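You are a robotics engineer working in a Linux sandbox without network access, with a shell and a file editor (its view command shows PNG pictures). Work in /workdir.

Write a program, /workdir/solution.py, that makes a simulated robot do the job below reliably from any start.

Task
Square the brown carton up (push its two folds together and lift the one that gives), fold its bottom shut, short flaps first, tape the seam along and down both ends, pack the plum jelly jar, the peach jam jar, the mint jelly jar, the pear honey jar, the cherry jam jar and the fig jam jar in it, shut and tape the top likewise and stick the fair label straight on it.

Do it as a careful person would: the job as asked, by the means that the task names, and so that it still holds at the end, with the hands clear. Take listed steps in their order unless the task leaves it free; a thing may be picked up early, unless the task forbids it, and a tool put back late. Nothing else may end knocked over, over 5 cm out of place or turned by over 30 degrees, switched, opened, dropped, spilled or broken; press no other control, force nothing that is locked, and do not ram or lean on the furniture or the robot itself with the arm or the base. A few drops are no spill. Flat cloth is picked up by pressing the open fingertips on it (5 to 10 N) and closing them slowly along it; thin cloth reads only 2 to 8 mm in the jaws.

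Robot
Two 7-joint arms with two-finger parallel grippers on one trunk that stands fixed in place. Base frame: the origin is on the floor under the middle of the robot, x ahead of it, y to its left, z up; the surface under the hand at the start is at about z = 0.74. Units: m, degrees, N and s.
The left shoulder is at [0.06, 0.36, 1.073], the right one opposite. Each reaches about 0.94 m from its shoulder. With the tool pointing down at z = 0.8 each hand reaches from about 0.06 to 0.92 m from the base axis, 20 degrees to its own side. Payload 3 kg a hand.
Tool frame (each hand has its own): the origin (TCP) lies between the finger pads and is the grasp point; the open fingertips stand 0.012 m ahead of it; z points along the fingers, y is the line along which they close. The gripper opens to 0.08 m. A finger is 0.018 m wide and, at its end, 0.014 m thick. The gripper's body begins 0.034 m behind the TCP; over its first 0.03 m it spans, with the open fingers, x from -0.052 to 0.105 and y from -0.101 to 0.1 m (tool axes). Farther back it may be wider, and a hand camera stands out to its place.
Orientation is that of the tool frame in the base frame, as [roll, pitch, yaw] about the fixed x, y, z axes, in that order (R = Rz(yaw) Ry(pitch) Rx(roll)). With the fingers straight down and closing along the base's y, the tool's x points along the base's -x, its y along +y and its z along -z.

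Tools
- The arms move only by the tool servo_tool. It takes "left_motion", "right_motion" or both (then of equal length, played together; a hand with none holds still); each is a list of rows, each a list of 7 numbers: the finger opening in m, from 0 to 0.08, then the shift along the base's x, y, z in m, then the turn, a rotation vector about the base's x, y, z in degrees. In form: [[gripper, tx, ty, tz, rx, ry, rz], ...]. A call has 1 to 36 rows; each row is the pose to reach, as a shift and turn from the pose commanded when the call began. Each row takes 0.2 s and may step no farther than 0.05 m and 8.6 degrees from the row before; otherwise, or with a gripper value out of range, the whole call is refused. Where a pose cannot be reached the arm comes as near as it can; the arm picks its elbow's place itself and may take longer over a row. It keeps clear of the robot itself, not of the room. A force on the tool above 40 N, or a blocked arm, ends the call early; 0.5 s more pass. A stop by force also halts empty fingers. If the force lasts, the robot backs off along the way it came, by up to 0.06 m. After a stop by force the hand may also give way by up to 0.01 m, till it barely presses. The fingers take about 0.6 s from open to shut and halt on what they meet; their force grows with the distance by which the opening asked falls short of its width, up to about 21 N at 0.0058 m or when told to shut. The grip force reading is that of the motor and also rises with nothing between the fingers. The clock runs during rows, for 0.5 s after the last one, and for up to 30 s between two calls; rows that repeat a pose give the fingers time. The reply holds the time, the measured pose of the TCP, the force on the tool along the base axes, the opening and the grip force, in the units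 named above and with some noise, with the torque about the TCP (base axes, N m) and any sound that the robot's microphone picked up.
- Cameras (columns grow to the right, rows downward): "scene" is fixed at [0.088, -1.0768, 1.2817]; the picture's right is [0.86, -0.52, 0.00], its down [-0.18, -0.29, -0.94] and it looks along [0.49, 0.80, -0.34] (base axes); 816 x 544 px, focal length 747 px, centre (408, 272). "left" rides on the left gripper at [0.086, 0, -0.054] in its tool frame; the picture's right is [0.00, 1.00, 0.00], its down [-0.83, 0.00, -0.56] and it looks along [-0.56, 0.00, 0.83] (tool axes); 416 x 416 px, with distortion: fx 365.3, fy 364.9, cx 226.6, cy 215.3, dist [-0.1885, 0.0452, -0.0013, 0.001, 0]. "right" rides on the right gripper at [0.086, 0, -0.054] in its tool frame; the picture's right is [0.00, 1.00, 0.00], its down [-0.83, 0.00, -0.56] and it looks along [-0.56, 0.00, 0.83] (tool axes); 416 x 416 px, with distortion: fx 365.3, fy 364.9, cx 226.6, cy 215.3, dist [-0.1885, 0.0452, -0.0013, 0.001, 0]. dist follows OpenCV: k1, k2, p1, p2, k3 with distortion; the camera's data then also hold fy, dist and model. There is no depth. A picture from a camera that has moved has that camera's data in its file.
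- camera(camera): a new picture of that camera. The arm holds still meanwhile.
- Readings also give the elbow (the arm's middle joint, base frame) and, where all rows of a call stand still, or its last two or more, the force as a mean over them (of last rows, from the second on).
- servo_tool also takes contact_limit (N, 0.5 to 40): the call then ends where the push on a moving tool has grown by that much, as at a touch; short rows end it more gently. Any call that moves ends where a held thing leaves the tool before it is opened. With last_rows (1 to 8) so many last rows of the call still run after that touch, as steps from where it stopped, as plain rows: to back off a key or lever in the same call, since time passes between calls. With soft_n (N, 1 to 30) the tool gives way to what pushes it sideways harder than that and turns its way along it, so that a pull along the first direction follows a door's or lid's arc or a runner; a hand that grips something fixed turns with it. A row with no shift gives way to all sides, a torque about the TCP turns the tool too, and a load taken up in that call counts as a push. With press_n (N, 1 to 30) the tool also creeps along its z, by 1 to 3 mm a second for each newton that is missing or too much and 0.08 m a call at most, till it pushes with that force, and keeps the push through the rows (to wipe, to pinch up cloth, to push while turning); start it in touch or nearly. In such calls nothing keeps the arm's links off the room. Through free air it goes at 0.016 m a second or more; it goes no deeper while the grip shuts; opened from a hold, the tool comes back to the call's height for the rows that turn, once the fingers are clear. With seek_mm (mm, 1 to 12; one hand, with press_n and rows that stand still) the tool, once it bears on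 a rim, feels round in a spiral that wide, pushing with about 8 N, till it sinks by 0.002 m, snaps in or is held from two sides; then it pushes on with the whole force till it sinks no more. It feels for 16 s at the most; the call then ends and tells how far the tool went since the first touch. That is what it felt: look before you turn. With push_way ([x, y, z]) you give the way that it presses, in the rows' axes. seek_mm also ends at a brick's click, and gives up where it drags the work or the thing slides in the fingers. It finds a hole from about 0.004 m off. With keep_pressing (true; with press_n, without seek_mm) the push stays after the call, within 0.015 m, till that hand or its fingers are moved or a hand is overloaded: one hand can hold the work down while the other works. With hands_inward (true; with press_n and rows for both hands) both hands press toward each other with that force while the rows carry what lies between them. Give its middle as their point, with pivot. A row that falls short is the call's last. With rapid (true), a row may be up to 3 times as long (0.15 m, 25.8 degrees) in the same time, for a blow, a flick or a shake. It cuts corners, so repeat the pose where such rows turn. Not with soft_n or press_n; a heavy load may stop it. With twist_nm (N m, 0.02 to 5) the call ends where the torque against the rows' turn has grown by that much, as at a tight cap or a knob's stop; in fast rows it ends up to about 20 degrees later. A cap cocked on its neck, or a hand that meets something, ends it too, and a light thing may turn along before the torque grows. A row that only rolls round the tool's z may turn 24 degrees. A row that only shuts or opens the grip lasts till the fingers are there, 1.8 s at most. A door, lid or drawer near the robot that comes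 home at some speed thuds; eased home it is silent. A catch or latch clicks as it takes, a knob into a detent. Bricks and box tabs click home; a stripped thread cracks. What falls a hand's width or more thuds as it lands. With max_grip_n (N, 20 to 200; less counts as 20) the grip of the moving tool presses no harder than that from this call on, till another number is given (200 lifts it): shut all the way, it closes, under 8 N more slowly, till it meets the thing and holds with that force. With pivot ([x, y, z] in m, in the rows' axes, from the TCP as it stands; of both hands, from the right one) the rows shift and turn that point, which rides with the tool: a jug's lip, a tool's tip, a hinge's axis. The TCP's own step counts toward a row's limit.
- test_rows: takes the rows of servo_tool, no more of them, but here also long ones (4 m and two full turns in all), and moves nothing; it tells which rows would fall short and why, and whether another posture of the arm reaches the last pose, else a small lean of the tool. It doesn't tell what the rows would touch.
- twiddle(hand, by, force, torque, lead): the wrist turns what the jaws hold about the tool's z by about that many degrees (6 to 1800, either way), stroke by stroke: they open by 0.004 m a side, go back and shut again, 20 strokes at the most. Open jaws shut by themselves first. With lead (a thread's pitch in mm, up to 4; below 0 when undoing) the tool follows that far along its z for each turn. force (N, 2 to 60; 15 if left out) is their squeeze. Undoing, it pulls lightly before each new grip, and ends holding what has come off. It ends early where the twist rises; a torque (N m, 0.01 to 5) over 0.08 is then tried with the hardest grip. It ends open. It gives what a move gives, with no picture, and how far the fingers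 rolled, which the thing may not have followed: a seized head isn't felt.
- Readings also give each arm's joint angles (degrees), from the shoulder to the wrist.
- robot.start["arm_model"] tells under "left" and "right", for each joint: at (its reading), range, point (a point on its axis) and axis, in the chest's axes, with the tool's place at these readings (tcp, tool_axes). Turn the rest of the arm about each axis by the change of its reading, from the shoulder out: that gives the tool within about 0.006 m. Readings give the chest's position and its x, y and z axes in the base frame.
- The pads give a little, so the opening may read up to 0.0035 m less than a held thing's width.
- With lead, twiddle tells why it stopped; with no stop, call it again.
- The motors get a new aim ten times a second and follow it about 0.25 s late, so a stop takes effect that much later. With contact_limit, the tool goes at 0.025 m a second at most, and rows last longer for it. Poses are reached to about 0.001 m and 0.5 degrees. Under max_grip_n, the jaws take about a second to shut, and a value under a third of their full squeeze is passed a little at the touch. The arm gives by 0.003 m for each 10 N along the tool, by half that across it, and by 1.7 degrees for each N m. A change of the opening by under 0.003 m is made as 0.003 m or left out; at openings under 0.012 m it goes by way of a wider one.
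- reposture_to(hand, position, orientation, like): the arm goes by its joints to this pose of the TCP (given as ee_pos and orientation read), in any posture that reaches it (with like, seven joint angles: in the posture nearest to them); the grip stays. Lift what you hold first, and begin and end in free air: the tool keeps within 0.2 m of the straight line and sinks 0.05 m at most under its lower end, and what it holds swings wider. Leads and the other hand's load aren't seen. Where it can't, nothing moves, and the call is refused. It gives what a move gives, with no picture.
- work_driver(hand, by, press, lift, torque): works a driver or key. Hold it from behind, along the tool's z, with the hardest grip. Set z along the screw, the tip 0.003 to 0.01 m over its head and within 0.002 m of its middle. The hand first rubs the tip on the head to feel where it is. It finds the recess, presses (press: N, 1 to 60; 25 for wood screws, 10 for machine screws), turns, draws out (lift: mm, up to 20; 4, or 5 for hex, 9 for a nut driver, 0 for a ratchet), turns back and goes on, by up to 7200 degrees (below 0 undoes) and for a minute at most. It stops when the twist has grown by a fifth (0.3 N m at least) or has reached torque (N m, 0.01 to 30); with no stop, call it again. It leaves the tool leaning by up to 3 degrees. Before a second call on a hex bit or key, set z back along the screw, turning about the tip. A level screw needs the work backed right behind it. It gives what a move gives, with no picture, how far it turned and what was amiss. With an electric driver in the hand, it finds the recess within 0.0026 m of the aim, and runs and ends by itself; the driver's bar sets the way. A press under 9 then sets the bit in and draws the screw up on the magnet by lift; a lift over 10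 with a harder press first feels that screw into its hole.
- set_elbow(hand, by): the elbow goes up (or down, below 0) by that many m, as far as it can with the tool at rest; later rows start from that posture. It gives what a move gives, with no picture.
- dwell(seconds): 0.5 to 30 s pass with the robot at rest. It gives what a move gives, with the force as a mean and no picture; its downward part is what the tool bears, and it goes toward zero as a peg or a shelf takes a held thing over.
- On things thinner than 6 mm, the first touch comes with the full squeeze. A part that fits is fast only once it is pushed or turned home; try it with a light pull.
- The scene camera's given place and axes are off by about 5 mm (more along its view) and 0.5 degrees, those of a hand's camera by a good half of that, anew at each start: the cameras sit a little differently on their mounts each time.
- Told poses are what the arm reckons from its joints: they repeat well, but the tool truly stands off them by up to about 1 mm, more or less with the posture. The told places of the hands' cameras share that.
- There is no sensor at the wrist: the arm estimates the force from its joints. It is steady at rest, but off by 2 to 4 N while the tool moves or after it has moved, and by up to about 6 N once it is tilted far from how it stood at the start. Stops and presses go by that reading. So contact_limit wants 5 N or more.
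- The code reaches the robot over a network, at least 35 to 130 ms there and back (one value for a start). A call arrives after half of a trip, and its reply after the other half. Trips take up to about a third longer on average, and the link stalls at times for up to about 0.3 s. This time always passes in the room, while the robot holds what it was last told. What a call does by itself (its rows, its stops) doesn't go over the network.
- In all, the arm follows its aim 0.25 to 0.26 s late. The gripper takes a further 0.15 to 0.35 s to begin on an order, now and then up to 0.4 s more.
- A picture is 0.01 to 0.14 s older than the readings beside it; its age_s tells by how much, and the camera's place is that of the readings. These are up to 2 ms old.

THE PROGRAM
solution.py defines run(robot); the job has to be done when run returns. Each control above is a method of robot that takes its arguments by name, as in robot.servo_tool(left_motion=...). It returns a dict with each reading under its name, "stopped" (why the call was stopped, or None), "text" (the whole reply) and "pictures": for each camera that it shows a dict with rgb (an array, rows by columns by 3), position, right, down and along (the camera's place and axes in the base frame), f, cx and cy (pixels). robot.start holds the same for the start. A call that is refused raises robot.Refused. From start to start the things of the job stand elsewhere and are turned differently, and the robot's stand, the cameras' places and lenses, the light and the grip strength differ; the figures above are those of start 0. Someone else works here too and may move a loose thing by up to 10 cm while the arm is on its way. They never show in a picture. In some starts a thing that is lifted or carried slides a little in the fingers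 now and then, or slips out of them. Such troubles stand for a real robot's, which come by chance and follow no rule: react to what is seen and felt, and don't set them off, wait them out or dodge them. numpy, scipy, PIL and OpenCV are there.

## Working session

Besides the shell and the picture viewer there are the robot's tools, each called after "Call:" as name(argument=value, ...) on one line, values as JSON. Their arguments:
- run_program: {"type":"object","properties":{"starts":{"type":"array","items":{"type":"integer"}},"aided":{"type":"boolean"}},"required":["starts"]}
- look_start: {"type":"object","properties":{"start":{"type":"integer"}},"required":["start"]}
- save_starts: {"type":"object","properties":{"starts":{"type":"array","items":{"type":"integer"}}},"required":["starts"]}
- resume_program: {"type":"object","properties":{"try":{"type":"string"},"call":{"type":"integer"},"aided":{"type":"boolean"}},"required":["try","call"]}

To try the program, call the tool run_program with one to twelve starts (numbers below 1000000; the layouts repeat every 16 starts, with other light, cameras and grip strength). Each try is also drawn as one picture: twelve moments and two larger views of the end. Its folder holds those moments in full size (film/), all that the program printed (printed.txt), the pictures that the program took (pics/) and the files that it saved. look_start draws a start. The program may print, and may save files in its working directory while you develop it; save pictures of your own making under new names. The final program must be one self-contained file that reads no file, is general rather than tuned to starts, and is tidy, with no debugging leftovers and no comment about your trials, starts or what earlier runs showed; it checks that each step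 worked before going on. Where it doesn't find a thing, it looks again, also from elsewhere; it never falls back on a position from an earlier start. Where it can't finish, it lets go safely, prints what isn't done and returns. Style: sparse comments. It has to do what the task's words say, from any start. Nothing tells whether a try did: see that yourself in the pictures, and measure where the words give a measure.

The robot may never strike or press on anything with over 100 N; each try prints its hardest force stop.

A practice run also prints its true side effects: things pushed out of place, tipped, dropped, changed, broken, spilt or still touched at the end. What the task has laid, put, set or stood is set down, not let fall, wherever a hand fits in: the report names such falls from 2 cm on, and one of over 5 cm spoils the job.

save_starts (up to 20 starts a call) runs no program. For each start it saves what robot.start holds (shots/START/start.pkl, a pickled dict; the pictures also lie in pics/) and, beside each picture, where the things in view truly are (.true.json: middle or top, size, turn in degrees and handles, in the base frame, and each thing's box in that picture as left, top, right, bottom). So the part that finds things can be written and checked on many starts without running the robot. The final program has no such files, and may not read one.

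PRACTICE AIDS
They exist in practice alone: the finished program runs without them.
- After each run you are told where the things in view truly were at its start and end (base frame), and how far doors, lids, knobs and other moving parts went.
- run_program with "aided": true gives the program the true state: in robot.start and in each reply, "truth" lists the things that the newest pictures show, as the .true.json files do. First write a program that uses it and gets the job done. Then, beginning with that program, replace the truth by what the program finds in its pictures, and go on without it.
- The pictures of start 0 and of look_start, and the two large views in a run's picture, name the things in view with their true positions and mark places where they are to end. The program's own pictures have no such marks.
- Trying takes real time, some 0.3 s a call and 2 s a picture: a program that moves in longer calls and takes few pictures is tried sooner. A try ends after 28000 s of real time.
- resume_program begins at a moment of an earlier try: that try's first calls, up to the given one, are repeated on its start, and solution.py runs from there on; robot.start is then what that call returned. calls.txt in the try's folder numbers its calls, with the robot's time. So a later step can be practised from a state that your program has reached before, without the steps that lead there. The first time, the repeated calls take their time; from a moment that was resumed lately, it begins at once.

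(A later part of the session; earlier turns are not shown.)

```bash
cd /workdir; cat src/b_see.py src/c_fit.py
```

```text
# ---------------------------------------------------------------- seeing

TABLE_COLOUR = vec(0.84, 1.0, 0.80)


class View:
    """A picture, in colours relative to the table's, and its camera."""

    def __init__(self, picture, gain=None, mount=np.zeros(6)):
        rgb = np.asarray(picture["rgb"], np.float32)
        if gain is None:
            green = (rgb[..., 1] > 1.08 * rgb[..., 0]) & (rgb[..., 1] > rgb[..., 2])
            gain = TABLE_COLOUR / np.median(rgb[green] if green.any() else rgb[0], 0)
        self.gain, self.rgb = gain, rgb * np.float32(gain)
        self.focal = vec(picture["f"], picture.get("fy", picture["f"]))
        self.centre = vec(picture["cx"], picture["cy"])
        self.dist = picture.get("dist", np.zeros(5))
        axes = np.array([picture["right"], picture["down"], picture["along"]], float)
        self.told = np.array(picture["position"], float), Rotation.from_matrix(axes).as_matrix()
        small = self.rgb[::4, ::4]
        self.card = is_card(small).astype(int) - is_table(small)
        self.remount(mount)

    def remount(self, mount):
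        self.eye = self.told[0] + mount[:3] @ self.told[1]
        self.axes = Rotation.from_rotvec(mount[3:]).as_matrix() @ self.told[1]

    def project(self, points):
        q = (points - self.eye) @ self.axes.T
        xy = q[..., :2] / np.maximum(q[..., 2:], 0.01)
        x, y = xy[..., :1], xy[..., 1:]
        r2 = np.minimum(x * x + y * y, 1.5)
        k1, k2, p1, p2, k3 = self.dist
        skew = np.concatenate([2 * p1 * x * y + p2 * (r2 + 2 * x * x), p1 * (r2 + 2 * y * y) + 2 * p2 * x * y], -1)
        return (xy * (1 + r2 * (k1 + r2 * (k2 + r2 * k3))) + skew) * self.focal + self.centre

    def shows(self, uv, margin=0):
        return ((uv >= margin) & (uv <= vec(*self.rgb.shape[1::-1]) - 1 - margin)).all(-1)

    def sample(self, uv):
        return cv2.remap(self.rgb, uv.astype(np.float32), None, cv2.INTER_LINEAR)

    def along(self, start, end):
        return self.sample(self.project(np.linspace(start, end, 40)[None]))[0]

    def plan(self, corner, size, step):
        """The level plane through corner, from above: rows run along x, columns along y."""
        x, y = np.meshgrid(np.arange(0, size[0], step), np.arange(0, size[1], step), indexing="ij")
        return self.sample(self.project(corner + np.stack([x, y, 0 * x], -1)))


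def disc(radius):
    k = np.arange(-math.ceil(radius), math.ceil(radius) + 1)
    return (np.hypot(*np.meshgrid(k, k)) <= radius).astype(np.uint8)


def warmth(rgb):
    """Above zero on card, tape and the gun, below zero on the table."""
    return rgb[..., 0] - 1.03 * rgb[..., 1]


def is_table(rgb):
    r, g, b = np.moveaxis(rgb, -1, 0)
    return (r < 0.94 * g) & (r > 0.7 * g) & (b < 0.95 * g) & (g > 0.25)


def is_red(rgb):
    return (rgb[..., 0] > 0.6) & (rgb[..., 0] > 2.2 * rgb[..., 1]) & (rgb[..., 2] > 0.65 * rgb[..., 1])


def is_card(rgb):
    r, g, b = np.moveaxis(rgb, -1, 0)
    return (r > 1.12 * g) & (r < 1.5 * g) & (b < 0.82 * g) & (b > 0.45 * g)


def is_tape(rgb):
    r, g, b = np.moveaxis(rgb, -1, 0)
    return (b < 0.47 * r) & (r > 1.25 * g)


def whiteness(rgb):
    return rgb[..., 2] - 1.1


def paperness(rgb):
    """Above zero on paper in any light, below zero on card, tape and the table."""
    r, g, b = np.moveaxis(rgb, -1, 0)
    return np.minimum(b - 0.7 * r, 2 * (r - 0.92 * g))


def gingham(rgb):
    r, g, b = np.moveaxis(rgb, -1, 0)
    return (r > 0.8) & (r > 0.95 * g) & (np.abs(g - 1.06 * b) < 0.11 * r)


def lid_centre(view, guess):
    step, half = 0.0004, 0.04
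    corner = guess - vec(half, half, 0)
    mask = gingham(view.plan(corner, (2 * half, 2 * half), step)).astype(np.float32)
    inner, outer = disc(0.023 / step), disc(0.026 / step)
    pad = (len(outer) - len(inner)) // 2
    score = cv2.matchTemplate(mask, (2.0 * np.pad(inner, pad) - outer).astype(np.float32), cv2.TM_CCORR)
    if score.max() < 0.6 * inner.sum():
        return None
    at = np.argwhere(score >= 0.99 * score.max()).mean(0) + len(outer) // 2
    centre = corner + step * vec(*at, 0)
    rim = centre + 0.027 * np.array([X, -X, Y, -Y])
    return centre if view.shows(view.project(rim)).all() else None


def find_lids(view):
    """Middles of the chequered lids of all upright jars in the view."""
    step, corner = 0.002, vec(0.5, -0.84, LID)
    blurred = cv2.GaussianBlur(view.plan(corner, (0.56, 1.48), step), (0, 0), 2)
    pink = gingham(blurred) & (blurred[..., 0] > 1.22 * blurred[..., 1]) & (blurred[..., 1] > 0.6)
    cores = cv2.erode(pink.astype(np.uint8), disc(7), borderValue=0)
    middles = cv2.connectedComponentsWithStats(cores)[3][1:]
    lids = [lid_centre(view, corner + step * vec(row, column, 0)) for column, row in middles]
    return [lid for lid in lids if lid is not None]


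def block(corner, a, b, c):
    return corner + np.array(list(product((0, 1), repeat=3))) @ np.array([a, b, c])


def drum(foot, radius, height):
    ring = radius * np.array([heading(a) for a in range(0, 360, 12)])
    return foot + np.vstack([ring, ring + height * Z])


def outline(view, solids):
    """Points on the silhouette of convex solids, as weights of their corners, with pixel and outward normal."""
    corners = np.vstack(solids)
    pixels = view.project(corners).astype(np.float32)
    mask = np.zeros(view.rgb.shape[:2], np.uint8)
    rims, normals, first = [], [], 0
    for solid in solids:
        hull = first + cv2.convexHull(pixels[first:first + len(solid)], returnPoints=False).ravel()
        first += len(solid)
        ring = []
        for i, j in zip(hull, np.roll(hull, -1)):
            count = max(1, round(np.linalg.norm(corners[i] - corners[j]) / 0.005))
            weights = np.zeros((count + 1, len(corners)))
            weights[:, j] = np.linspace(0, 1, count + 1)
            weights[:, i] += 1 - weights[:, j]
            uv = view.project(weights @ corners)
            ring.append(uv)
            along = np.diff(uv, axis=0)
            rims.append((weights[1:] + weights[:-1]) / 2)
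            normals.append(along[:, ::-1] * (1, -1) / (np.linalg.norm(along, axis=1)[:, None] + 1e-9))
        cv2.fillPoly(mask, [np.round(np.clip(np.vstack(ring), -2000, 2000) * 16).astype(np.int32)], 1, shift=4)
    rims, normals = np.vstack(rims), np.vstack(normals)
    uv = view.project(rims @ corners)
    free = view.shows(uv, 6)
    for out in (2, 5):
        free &= cv2.remap(mask, (uv + out * normals).astype(np.float32)[None], None, cv2.INTER_NEAREST)[0] == 0
    return rims[free], uv[free], normals[free]


def nearest_edges(view, uv, normals, reach, feature):
    """Pixels along each normal to the nearest place where the feature drops below zero; NaN where it doesn't."""
    offsets = np.arange(-reach - 4, reach + 4.1, 0.5)
    at = uv[:, None] + offsets[:, None] * normals[:, None]
    value = np.where(view.shows(at), feature(view.sample(at)), np.nan)
    drop = value[:, :-4] - value[:, 4:]
    peak = (drop[:, 6:-6] >= drop[:, 5:-7]) & (drop[:, 6:-6] > drop[:, 7:-5]) & (drop[:, 6:-6] > 0.04)
    peak &= (value[:, 3:-13] > 0.02) & (value[:, 13:-3] < -0.03)
    rows = np.arange(len(uv))
    best = np.where(peak, np.abs(offsets[8:-8]) - 12 * np.minimum(drop[:, 6:-6], 0.3), np.inf).argmin(1)
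    a, b, c = (drop[rows, best + k] for k in (5, 6, 7))
    return np.where(peak[rows, best], offsets[8:-8][best] + 0.25 * (a - c) / (a - 2 * b + c - 1e-9), np.nan)


def fit_outline(views, shape, guess, spread, feature=warmth):
    """Moves the numbers of a shape until its silhouette lies on the edges in the views.

    Returns them with the share of the silhouette that found an edge, and their uncertainty."""
    guess, spread = np.array(guess, float), np.array(spread, float)
    now = guess.copy()
    for reach in (28, 20, 14, 9, 6, 4, 3, 3):
        solids = shape(now)
        nudged = [np.vstack(shape(now + 0.01 * step)) for step in np.diag(spread)]
        slopes, gaps = [np.zeros((0, len(now)))], [[]]
        for view in views:
            rims, uv, normals = outline(view, solids)
            if len(uv):
                gaps.append(nearest_edges(view, uv, normals, reach, feature))
                slopes.append(np.array([((view.project(rims @ c) - uv) * normals).sum(1) / 0.01 for c in nudged]).T)
        gaps, slopes = np.concatenate(gaps), np.vstack(slopes)
        found = np.isfinite(gaps)
        gap, slope, move = gaps[found], slopes[found], np.zeros(len(now))
        for scale in (reach, reach / 2, reach / 4, reach / 4):
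            weight = 0.3 / (1 + ((gap - slope @ move) / scale) ** 2) ** 2
            normal = slope.T * weight @ slope + np.eye(len(now))
            move = np.linalg.solve(normal, slope.T * weight @ gap + (guess - now) / spread)
        now += move * spread
    share = (np.abs(gap - slope @ move) < 1.5).sum() / max(len(gaps), 30)
    return now, share, np.sqrt(np.diag(np.linalg.inv(normal))) * spread


def tube(centre, l, n, h, corner, upper, lower):
    """Walls and flaps of the carton; flap angles in the order +l, -l, +n, -n, with 0 in line with the wall."""
    e = l * cosd(corner) + n * sind(corner)
    across = l * sind(corner) - n * cosd(corner)
    solids = []
    for k, (middle, out, along, half) in enumerate((
            (l * LONG / 2, across, e * SHORT, HIGH / 2 - 0.004), (-l * LONG / 2, -across, e * SHORT, HIGH / 2 - 0.004),
            (e * SHORT / 2, n, l * LONG, HIGH / 2), (-e * SHORT / 2, -n, l * LONG, HIGH / 2))):
        solids.append(block(centre + middle - along / 2 - h * half, along, out * BOARD, 2 * half * h))
        width = along - 0.007 * unit(along)
        for way, angle in ((h, upper[k]), (-h, lower[k])):
            face = out * cosd(angle) + way * sind(angle)
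            hinge = centre + middle + out * BOARD / 2 + way * half
            reach = FLAP * (way * cosd(angle) - out * sind(angle))
            solids.append(block(hinge - width / 2 - face * BOARD / 2, width, face * BOARD, reach))
    return solids


def lying_shape(p):
    """p: middle of the wall on the table, yaw of the way from the left fold to the right one, corner angle."""
    l = heading(p[2])
    centre = vec(p[0], p[1], TABLE + BOARD) + SHORT / 2 * (l * cosd(p[3]) + Z * sind(p[3]))
    return tube(centre, l, Z, np.cross(l, Z), p[3], np.zeros(4), np.zeros(4))


def standing_shape(p, upright):
    """p: middle, yaw along the seam, corner angle, angles of the four upper flaps."""
    centre = vec(p[0], p[1], rim_height(upright) - HIGH / 2)
    flaps = np.where(p[4:] > 80, 90, p[4:])
    return tube(centre, heading(p[2]), heading(p[2] + 90), Z, p[3], flaps, np.full(4, 90 * upright))


def rim_height(upright):
    return TABLE + HIGH + (BOARD / 2 if upright else FLAP)


def gun_shape(p):
    """p: the place on the handle 85 mm from its end, yaw towards the head."""
    o, x, y = vec(p[0], p[1], TABLE), heading(p[2]), heading(p[2] + 90)
    return [block(o - 0.084 * x - 0.011 * y + 0.017 * Z, 0.131 * x, 0.022 * y, 0.024 * Z),
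            drum(o + 0.107 * x + 0.027 * y + 0.004 * Z, 0.054, 0.048)]


def label_shape(p, z=LABEL_Z):
    u, v = heading(p[2]), heading(p[2] + 90)
    return [block(vec(p[0], p[1], z) - 0.05 * u - 0.038 * v, 0.1 * u, 0.076 * v, 0.0002 * Z)]


def held_label_shape(p, hand):
    """p: its end's place along and across the fingers, its turn between them, its droop."""
    R = hand[1] @ turn(Y, p[2])
    bend = hand[0] + hand[1] @ vec(p[1], 0, p[0]) + R @ vec(-0.038, 0, 0.025)
    return [block(bend, 0.076 * R[:, 0], R @ way, 0.0002 * R[:, 1]) for way in (-0.025 * Z, 0.075 * turn(X, p[3]) @ Z)]


def feeder_shape(p):
    u, v = heading(p[2]), heading(p[2] + 90)
    return [block(vec(p[0], p[1], TABLE) - 0.05 * u - 0.06 * v, 0.142 * u, 0.12 * v, 0.075 * Z)]


def room(point, solids):
    """Level distance from the point to the nearest solid."""
    hulls = [cv2.convexHull(solid[:, :2].astype(np.float32)) for solid in solids]
    return min([-cv2.pointPolygonTest(hull, (point[0], point[1]), True) for hull in hulls], default=1.0)


def patches(views, z, test, close=0, trim=0):
    """Connected patches on the level z above the table top that pass the colour test in any view, as points."""
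    step, corner = 0.002, vec(0.53, -0.8, z)
    mask = np.any([test(view.plan(corner, (0.55, 1.4), step)) for view in views], 0).astype(np.uint8)
    mask = cv2.morphologyEx(mask, cv2.MORPH_CLOSE, disc(close / step))
    mask = cv2.morphologyEx(mask, cv2.MORPH_OPEN, disc(trim / step))
    count, names = cv2.connectedComponents(mask)
    return [corner[:2] + step * np.argwhere(names == name) for name in range(1, count)]


def bounds(points):
    """Middle, long side, short side and yaw of the long side of the smallest rectangle round the points."""
    middle, (a, b), yaw = cv2.minAreaRect(points.astype(np.float32))
    return vec(*middle), max(a, b), min(a, b), yaw if a > b else yaw + 90


def nearest_turn(yaw, to, period):
    return to + (yaw - to + period / 2) % period - period / 2


def best_fit(views, shape, guesses, spread, least, feature=warmth):
    """The first guess is the expected one; another has to fit clearly better."""
    fits = [fit_outline(views, shape, guess, spread, feature) for guess in guesses]
    numbers, share, _ = max(fits, key=lambda fit: fit[1] + 0.06 * (fit is fits[0]), default=(None, 0, None))
    return numbers if share >= least else None


def find_gun(view):
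    hubs = [p.mean(0) for p in patches([view], TABLE + 0.055, is_red, 0.004, 0.024)]
    bars = [bounds(p) for p in patches([view], TABLE + 0.04, is_red, 0.004, 0.007)]
    guesses = []
    for hub, (middle, long, short, _) in product(hubs, bars):
        if long > 0.08 and short < 0.05 and 0.09 < apart(hub, middle) < 0.16:
            yaw = math.degrees(math.atan2(*(hub - middle)[::-1])) - 12
            guesses.append([*(hub - 0.11 * heading(yaw + 14)[:2]), yaw])
    return best_fit([view], gun_shape, guesses, (0.02, 0.02, 8), 0.4)


def find_label(view, z=LABEL_Z):
    guesses = []
    for patch in patches([view], z, lambda rgb: whiteness(rgb) > 0, 0.012, 0.012):
        middle, long, short, yaw = bounds(patch)
        if abs(long - 0.1) < 0.02 and abs(short - 0.076) < 0.015:
            ends = vec(*middle, z) + np.outer((0.038, -0.038), heading(yaw))
            bars = view.sample(view.project(ends[:, None] + np.outer(np.linspace(-0.03, 0.03, 20), heading(yaw + 90))))
            guesses.append([*middle, nearest_turn(yaw + 180 * warmth(bars).mean(1).argmax(), 0, 360)])
    return best_fit([view], lambda p: label_shape(p, z), guesses, (0.01, 0.01, 5), 0.6, whiteness)


def find_flat_carton(views):
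    guesses = []
    for patch in patches(views, TABLE + 0.008, is_card, 0.01, 0.03):
        middle, long, short, yaw = bounds(patch)
        if long > 0.28 and short > 0.18:
            yaw = nearest_turn(yaw, -90, 180)
            guesses.append([*(middle - SHORT / 2 * heading(yaw)[:2]), yaw, 2])
    return best_fit(views, lying_shape, guesses, (0.02, 0.02, 8, 0.3), 0.5)


def jam_colour(view, lid):
    """Mean of the most colourful places on the side of the jar that faces the camera."""
    facing = math.degrees(math.atan2(*(view.eye - lid)[1::-1]))
    side = np.array([[lid + 0.026 * heading(facing + a) - down * Z for a in range(-50, 51, 10)]
                     for down in np.linspace(0.022, 0.058, 10)])
    rgb = view.sample(view.project(side)).reshape(-1, 3)
    tint = rgb / rgb.sum(1, keepdims=True).clip(0.01)
    return tint[np.argsort(np.ptp(tint, axis=1))[-35:]].mean(0)


def overlap(views, solids):
    """How much more card than table the solids cover in the views."""
    total = 0
    for view in views:
        mask = np.zeros(view.card.shape, np.uint8)
        for solid in solids:
            cv2.fillConvexPoly(mask, cv2.convexHull(np.clip(view.project(solid) / 4, -999, 999).astype(np.int32)), 1)
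        total += view.card[mask > 0].sum()
    return total


def find_carton(views, shape, guesses, spread):
    found = best_fit(views, shape, guesses, spread, 0.55)
    if found is None:
        shifts = np.arange(-0.12, 0.13, 0.03)
        places = [guess + np.r_[dx, dy, yaw, np.zeros(len(guess) - 3)]
                  for guess, dx, dy, yaw in product(guesses[:3], shifts, shifts, range(-45, 46, 15))]
        places.sort(key=lambda p: -overlap(views, shape(p)))
        found = best_fit(views, shape, places[:5], spread, 0.45)
    return found


def camera_mount(sightings, lids):
    """Offset of a hand camera that brings its sightings (view, lid number, pixel) of the same lids together."""
    spread = vec(0.003, 0.003, 0.003, 0.006, 0.006, 0.006)

    def misfit(p):
        places = np.array(lids) + np.pad(p[6:].reshape(-1, 2), ((0, 0), (0, 1))) * 0.01
        for view, _, _ in sightings:
            view.remount(p[:6] * spread)
        return np.concatenate([(view.project(places[k]) - uv) / 0.6 for view, k, uv in sightings] + [p[:6]])

    fit = least_squares(misfit, np.zeros(6 + 2 * len(lids)), loss="soft_l1", f_scale=2)
    return fit.x[:6] * spread, np.abs(fit.fun[:-6]).max() * 0.6
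```

```bash
cd /workdir; cat dev/dbg.py dev/build.py dev/brief.py dev/seg.py dev/dry.py dev/T.py dev/kin.py
```

```text
# ================================================================ development wrapper
import sys as _sys, pickle as _pickle, base64 as _b64, time as _time, json as _json
from PIL import Image as _Image
np.set_printoptions(precision=4, suppress=True, linewidth=250)
_D = dict(calls=0, truth={}, job=None, figs=0, t0=_time.time())
def log(*a):
    with open("log.txt", "a") as f: print(*a, file=f)
class _Proxy:
    def __init__(s, r): s._r = r; s.start = r.start; s.Refused = r.Refused
    def __getattr__(s, name):
        def call(**kw):
            _D['calls'] += 1
            try: rep = getattr(s._r, name)(**kw)
            except s._r.Refused as e: log('  #%d REFUSED' % _D['calls'], name, e); raise
            _D['fresh'] = {t["name"].replace("brown carton ", "").replace("brown ", ""): t for t in rep.get("truth", [])}
            _D['truth'].update(_D['fresh'])
            if name != 'camera':
                f = _sys._getframe(1); where = []
                while f and f.f_code.co_name != 'run':
                    if f.f_code.co_name not in ('move', 'go', 'both', '<lambda>', 'call'): where.append('%s:%d' % (f.f_code.co_name, f.f_lineno))
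                    f = f.f_back
                out = '#%d %.0fs %s' % (_D['calls'], rep.get('time', 0), '<'.join(where[:2]))
                for h in HANDS:
                    if h + '_ee_pos' in rep and (h + '_motion' in kw or kw.get('hand') == h or name == 'dwell'):
                        q = np.array(rep[h + '_joint angles']); m = np.minimum(q - [-164, -99, -164, 25, -164, -33, -209], [164, 99, 164, 174, 164, 179, 119] - q)
                        out += ' | %s %s F%s o%.4f m%d/%d' % (h[0], np.round(rep[h + '_ee_pos'], 3).tolist(), np.round(rep[h + '_ft_force']).astype(int).tolist(), rep[h + '_opening'], m.min(), m.argmin() + 1)
                        if m.min() < 12 or name == 'reposture_to': out += ' q' + str(q.round().astype(int).tolist())
                log(out.replace(', ', ','), _short(_D['fresh']))
                for l in rep.get('text', '').split('\n'):
                    if l and not l.startswith(("stops so", "time", "left_", "right_", "chest", "left joints", "right joints")): log('    TEXT', l[:250])
            return rep
        return call
def _short(T):
    c = T.get('carton'); s = ' C%s %s/%s' % (c['centre'], c['yaw'], c['tilt']) if c else ''
    return (s + ' ' + ' '.join(''.join(w[0] for w in n.split()) + ':%.0f' % t['now'] for n, t in sorted(T.items()) if 'now' in t)).replace(', ', ',')
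def _overlay(v, solids, feature):
    im = cv2.resize(np.clip(v.rgb * 140, 0, 255).astype(np.uint8), None, fx=1.5, fy=1.5, interpolation=cv2.INTER_CUBIC)
    r, uv, n = outline(v, solids)
    if len(uv):
        for p, g in zip(uv, nearest_edges(v, uv, n, 3, feature)):
            cv2.circle(im, tuple(np.round((p + 0.5) * 1.5 - 0.5).astype(int).tolist()), 1, (255, 0, 255) if not np.isfinite(g) else (0, 255, 255) if abs(g) < 0.8 else (255, 255, 0) if g > 0 else (0, 0, 255), -1)
    return im
def best_fit(views, shape, guesses, spread, least, feature=warmth):
    fits = [fit_outline(views, shape, guess, spread, feature) for guess in guesses]
    numbers, share, sd = max(fits, key=lambda fit: fit[1] + 0.06 * (fit is fits[0]), default=(None, 0, None))
    if numbers is not None:
        T = _D['truth']; err = ''
        if feature is paperness: err = 'held %s' % numbers
        elif len(numbers) == 4 and 'carton' in T: err = 'err %s' % ((numbers[:2] - T['carton']['centre'][:2]) * 1000).round(1) + ' dyaw %.1f' % (numbers[2] - T['carton']['yaw'])
        elif len(numbers) == 8 and 'carton' in T:
            wall = numbers[:2] - 0.0743 * heading(numbers[2] + numbers[3])[:2]
            err = 'err %s' % ((wall - T['carton']['centre'][:2]) * 1000).round(1) + ' dyaw %.1f' % nearest_turn(numbers[2] - T['carton']['yaw'], 0, 180)
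        elif feature is whiteness and 'fair label' in T: err = 'err %s' % ((numbers[:2] - T['fair label']['centre'][:2]) * 1000).round(1) + ' dyaw %.1f' % (numbers[2] - 90 - T['fair label']['yaw'])
        elif feature is warmth and 'red tape gun' in T:
            g = T['red tape gun']; err = 'err %s' % ((numbers[:2] + (turn(Z, numbers[2]) @ vec(0.068, 0.015, 0))[:2] - g['centre'][:2]) * 1000).round(1) + ' dyaw %.1f' % (numbers[2] - g['yaw'])
        log('  FIT@%d' % _D['calls'], numbers[:2], numbers[2:].round(1), 'share', [round(float(f[1]), 2) for f in fits], 'sd', (sd[:2] * 1000).round(1), sd[2:].round(1), err, _short(T) if len(numbers) > 3 else '')
        _Image.fromarray(np.hstack([_overlay(v, shape(numbers), feature) for v in views])).save('fit%03d.jpg' % _D['calls'], quality=88)
    return numbers if share >= least else None
_mount0 = camera_mount
def camera_mount(sightings, lids):
    r = _mount0(sightings, lids); log('  MOUNT', len(sightings), (r[0][:3] * 1000).round(1), np.degrees(r[0][3:]).round(2), round(r[1], 2)); return r
_KEEP = ('aim', 'grip', 'gain', 'mount', 'held', 'lying', 'standing', 'gun', 'label', 'spots', 'peeled')
def run(robot):
    robot = _Proxy(robot); job = _D['job'] = Job(robot)
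    if RESUME:
        st = _pickle.loads(_b64.b64decode(RESUME)); _D['calls'] = st.pop('calls')
        for k, v in st.items(): setattr(job, k, v)
    for number, (name, step, tries) in list(enumerate(STEPS + (('end', None, 0),)))[FIRST:LAST + 2]:
        if number > FIRST:
            job.wait(0.5)
            _pickle.dump(dict({k: getattr(job, k) for k in _KEEP if hasattr(job, k)}, calls=_D['calls']), open('state%02d.pkl' % number, 'wb'))
        log('=== STEP %d %s, after call %d, real %.0f s' % (number, name, _D['calls'], _time.time() - _D['t0']))
        if number > LAST or step is None: break
        for attempt in range(min(tries, TRIES)):
            try:
                step(job); break
            except (Failed, robot.Refused) as trouble:
                log('!!! TROUBLE in %s: %s' % (name, trouble)); print('trouble %d: %s' % (number, str(trouble)[:100]))
                if attempt == min(tries, TRIES) - 1: return
                job.let_go()
        if number in HOOKS: HOOKS[number](job)
HOOKS = {}
"""build.py final | build.py FIRST LAST [TRIES] [run folder to resume from]"""
import sys, glob, base64, pickle, os
src=''.join(open(f).read() for f in sorted(glob.glob('/workdir/src/[a-z]_*.py')))
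if sys.argv[1]!='final':
    first,last=int(sys.argv[1]),int(sys.argv[2]); tries=int(sys.argv[3]) if len(sys.argv)>3 else 2; res=''
    if len(sys.argv)>4:
        raw=open(f'/workdir/runs/{sys.argv[4]}/state{first:02d}.pkl','rb').read(); res=base64.b64encode(raw).decode(); print('resume',sys.argv[4],'call',pickle.loads(raw)['calls'])
    src+=open('/workdir/dev/dbg.py').read()+f'FIRST, LAST, TRIES, RESUME = {first}, {last}, {tries}, {res!r}\n'
    if os.path.exists('/workdir/dev/hooks.py'): src+=open('/workdir/dev/hooks.py').read()
open('/workdir/solution.py','w').write(src); compile(src,'solution.py','exec'); print('built',len(src.split('\n')),'lines')
"""brief.py RUN... : troubles, sounds and the last lines of dev logs"""
import sys,re,glob
for pat in sys.argv[1:]:
  for d in sorted(glob.glob('/workdir/runs/'+pat+'*')):
    L=open(d+'/log.txt').read().split('\n'); print('##',d.split('/')[-1],[l for l in L if l.startswith('===')][-1][4:])
    for i,l in enumerate(L):
        if l.startswith('!!!') or 'thud' in l or 'REFUSED' in l:
            j=max(k for k in range(i) if L[k].startswith('#')); print('  ',re.sub(r' [a-z]{2,3}:-?\d+','',L[j])[:170]); print('     ',l[:200])
"""seg.py RUN FROM TO [keys] : calls FROM..TO of a dev log, shortened"""
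import sys,re
L=open('/workdir/runs/'+sys.argv[1]+'/log.txt').read().split('\n'); a,b=int(sys.argv[2]),int(sys.argv[3]); keep=sys.argv[4].split(',') if len(sys.argv)>4 else []
n=0
for l in L:
    m=re.match(r'#(\d+)',l) or re.match(r'  FIT@(\d+)',l)
    if m: n=int(m.group(1))
    if a<=n<=b:
        l=re.sub(r' ([a-z]{2,3}):-?\d+',lambda m:m.group(0) if m.group(1) in keep else '',l)
        if 'C' not in keep: l=re.sub(r' C\[.*?\] \S+','',l)
        print(re.sub(r'<\w+:\d+','',l).replace('0.','.')[:190])
"""Dry run of the job with ideal perception and a kinematic robot; reports joint margins per step."""
import sys; sys.path.insert(0,'/workdir/dev')
exec(open('/workdir/dev/T.py').read())
import kin, pickle
def margin(A,q):
    m=np.minimum(q-A.rng[:,0],A.rng[:,1]-q); m[3]=min(q[3]-25,A.rng[3,1]-q[3]); return m
def improve(A,q,p,R,n):
    for _ in range(n):
        pp,RR,P,Ax=A.fk(q,True); v=np.linalg.svd(np.vstack([np.cross(Ax,pp-P).T,Ax.T]))[2][-1]
        c=min((0,4,-4),key=lambda s:np.sum(np.exp(-margin(A,q+s*v)/12)))
        if c==0: break
        q2,e=A.ik(p,R,q+c*v,margin=0)
        if e>5e-4: break
        q=q2
    return q
S=pickle.load(open('/workdir/shots/0/start.pkl','rb')); LAY=int(sys.argv[1]) if len(sys.argv)>1 else 0
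T=json.load(open(f'/workdir/runs/014_start{LAY}/truth.json'))
class Refused(Exception): pass
class Robot:
    Refused=Refused
    def __init__(s): s.start=S; s.st=dict(S); s.q={h:np.array(S[h+'_joint angles']) for h in HANDS}; s.worst={}; s.n=0
    def rep(s,dt): s.n+=1; s.st=dict(s.st,time=s.st['time']+dt,text='heard: rip snap',stopped=None); return s.st
    def set(s,h,p,R,q0=None):
        A=kin.ARM[h]; q,e=A.ik(p,R,s.q[h] if q0 is None else np.array(q0,float),margin=0)
        if e<5e-4: q=improve(A,q,p,R,1 if q0 is None else 0)
        s.q[h]=q; m=margin(A,q); v=m.min() if e<5e-4 else -1000*e
        f=sys._getframe(1)
        while f.f_code.co_filename.find('f_job')<0 or f.f_code.co_name in('put_down','<lambda>'): f=f.f_back
        if v<s.worst.get(h,(999,))[0]: s.worst[h]=(round(v),int(m.argmin())+1,f.f_lineno,q.round().astype(int).tolist())
        s.st[h+'_ee_pos']=p; s.st[h+'_orientation']=Rotation.from_matrix(R).as_euler('xyz',degrees=True)
    def servo_tool(s,left_motion=None,right_motion=None,**kw):
        s.st=dict(s.st)
        for h,m in (('left',left_motion),('right',right_motion)):
            if m is None: continue
            n=len(m); assert 1<=n<=36; last=np.zeros(7); p0=np.array(s.st[h+'_ee_pos']); R0=Rotation.from_euler('xyz',s.st[h+'_orientation'],degrees=True)
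            for r in map(np.array,m):
                assert 0<=r[0]<=0.08 and np.linalg.norm(r[1:4]-last[1:4])<=0.05
                assert np.degrees((Rotation.from_rotvec(r[4:],degrees=True)*Rotation.from_rotvec(last[4:],degrees=True).inv()).magnitude())<=8.6; last=r
                s.set(h,p0+r[1:4],(Rotation.from_rotvec(r[4:],degrees=True)*R0).as_matrix())
            s.st[h+'_opening']=r[0]
        return s.rep(0.2*n+0.6)
    def reposture_to(s,hand,position,orientation,like): s.st=dict(s.st); s.set(hand,np.array(position),Rotation.from_euler('xyz',orientation,degrees=True).as_matrix(),like); return s.rep(4)
    def dwell(s,seconds): return s.rep(seconds)
    def camera(s,camera): return dict(pictures={camera:S['pictures'][camera]})
def need(*a): pass
r=Robot(); job=Job(r)
JARS=[vec(*t['centre'][:2],LID) for k,t in T.items() if 'jar' in k]
def find_lids(v): return JARS if job.spots is None else sum(job.spots.values(),[])
def lid_centre(v,g): return g
def find_label(v,z=None): return vec(*T['fair label']['centre'][:2],T['fair label']['yaw']+90) if z is None else np.r_[Box(job.standing,True).at(0,0.034,0)[:2],job.standing[2]]
GUNS=[(.656,-.522,-7),(.763,-.501,-15),(.749,-.504,4),(.746,-.509,-10),(.687,-.514,0),(.769,-.506,-2),(.755,-.523,-3),(.777,-.542,16),(.677,-.522,-16),(.703,-.493,0)]
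def find_gun(v): return vec(*GUNS[LAY])
def best_fit(v,s,g,*a): return g[0]
def find_carton(v,s,g,*a): return g[0]
def find_flat_carton(v): return vec(*T['brown carton']['centre'][:2],T['brown carton']['yaw'],2) if job.lying is None else job.lying
def camera_mount(*a): return np.zeros(6),0
only=[int(a) for a in sys.argv[2:]]
if only: job.standing=np.r_[WORK_PLACE,90,90,90,90,90] if only[0]>3 else None; job.gun=find_gun(0); job.label=find_label(0)
def _bf(v,s,g,*a): return vec(*g[0])
best_fit=_bf
_flip=[0]
def _up(self): self.see_box(False,(90,90)); _flip[0]+=1; return _flip[0]==1
Job.bottom_is_up=_up
def _empty(self): return self.see_box(True,(-60,-65)),SLOTS
Job.empty_slots=_empty
_n=[0]
def _taped(self,box): _is(self,box); _n[0]+=1; return _n[0]%2==0
_is=Job.is_taped; Job.is_taped=_taped
for k,(name,step,_) in enumerate(STEPS):
    if only and k not in only: continue
    r.worst={}; step(job); print(k,name[:22],'t=%.0f'%r.st['time'],r.worst)
print('calls',r.n)
import sys, json, glob, time
from PIL import Image
import numpy as np
np.set_printoptions(precision=4,suppress=True,linewidth=200)
for f in sorted(glob.glob('/workdir/src/[a-z]_*.py')): exec(compile(open(f).read(),f,'exec'))
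def pic(path):
    c=json.load(open(path.replace('.png','.json'))); c['rgb']=np.array(Image.open(path).convert('RGB')); return c
def u8(rgb,k=140): return np.clip(rgb*k,0,255).astype(np.uint8)
def sheet(ims,cols,out='/workdir/v/a.png'):
    h=max(i.shape[0] for i in ims); w=max(i.shape[1] for i in ims)
    ims=[np.pad(i,((0,h-i.shape[0]),(0,w-i.shape[1]),(0,0))) for i in ims]; ims+=[ims[0]*0]*(-len(ims)%cols)
    Image.fromarray(np.vstack([np.hstack(ims[i:i+cols]) for i in range(0,len(ims),cols)])).save(out)
def overlay(v,solids,feature=warmth,k=2,reach=3):
    im=cv2.resize(u8(v.rgb),None,fx=k,fy=k,interpolation=cv2.INTER_CUBIC)
    r,uv,n=outline(v,solids)
    if len(uv):
        g=nearest_edges(v,uv,n,reach,feature)
        for p,gg in zip(uv,g): cv2.circle(im,tuple(np.round((p+0.5)*k-0.5).astype(int).tolist()),1,(255,0,255) if not np.isfinite(gg) else (0,255,255) if abs(gg)<0.8 else (255,255,0) if gg>0 else (0,0,255),-1)
    return im
import numpy as np, pickle, math
from scipy.spatial.transform import Rotation as Rot
S=pickle.load(open('/workdir/shots/0/start.pkl','rb'))
CH=np.array(S['chest position'])
def rod(a,t):
    K=np.array([[0,-a[2],a[1]],[a[2],0,-a[0]],[-a[1],a[0],0]])
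    return np.eye(3)+math.sin(t)*K+(1-math.cos(t))*K@K
class Arm:
    def __init__(s,h):
        m=S['arm_model'][h]; s.at=np.array(m['at']); s.rng=np.array(m['range']); s.pt=np.array(m['point'])+CH
        s.ax=np.array(m['axis']); s.ax/=np.linalg.norm(s.ax,axis=1)[:,None]; s.tcp=np.array(m['tcp'])+CH; s.R=Rot.from_matrix(np.array(m['tool_axes']).T).as_matrix()
    def fk(s,q,full=False):
        R=np.eye(3);t=np.zeros(3);P=[];A=[]
        for i in range(7):
            P.append(R@s.pt[i]+t);A.append(R@s.ax[i])
            Ri=rod(s.ax[i],math.radians(q[i]-s.at[i]))
            t=t+R@(s.pt[i]-Ri@s.pt[i]);R=R@Ri
        p=R@s.tcp+t;Rt=R@s.R
        return (p,Rt,np.array(P),np.array(A)) if full else (p,Rt)
    def ik(s,p,R,q0=None,it=100,margin=4,centre=0.0):
        q=np.array(s.at if q0 is None else q0,float)
        lo,hi=s.rng[:,0]+margin,s.rng[:,1]-margin
        lo[3]=28
        for _ in range(it):
            pp,RR,P,A=s.fk(q,True)
            e=np.r_[p-pp,0.2*Rot.from_matrix(R@RR.T).as_rotvec()]
            if np.linalg.norm(e)<1e-4: break
            J=np.vstack([np.cross(A,pp-P).T,0.2*A.T])
            w=np.ones(7)
            for k in range(3):
                Jw=J*w
                dq=w*(Jw.T@np.linalg.solve(Jw@Jw.T+1e-4*np.eye(6),e))
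                bad=((q<=lo+1e-6)&(dq<0))|((q>=hi-1e-6)&(dq>0))
                if not bad.any(): break
                w[bad]=0
            dq=np.degrees(dq); dq*=min(1,15/max(1e-9,np.abs(dq).max()))
            q=np.clip(q+dq,lo,hi)
        return q,np.linalg.norm(e)
    def best(s,p,R,n=25,seed=0):
        rs=np.random.RandomState(seed);out=[]
        for k in range(n):
            q0=s.at+rs.randn(7)*np.array([30,20,40,20,70,40,90])*(k>0)
            q,e=s.ik(p,R,np.clip(q0,s.rng[:,0]+5,s.rng[:,1]-5))
            if e<5e-4: out.append((min((q-s.rng[:,0]).min(),(s.rng[:,1]-q).min()),q))
        out.sort(key=lambda a:-a[0]); return out
ARM={h:Arm(h) for h in ('left','right')}
```

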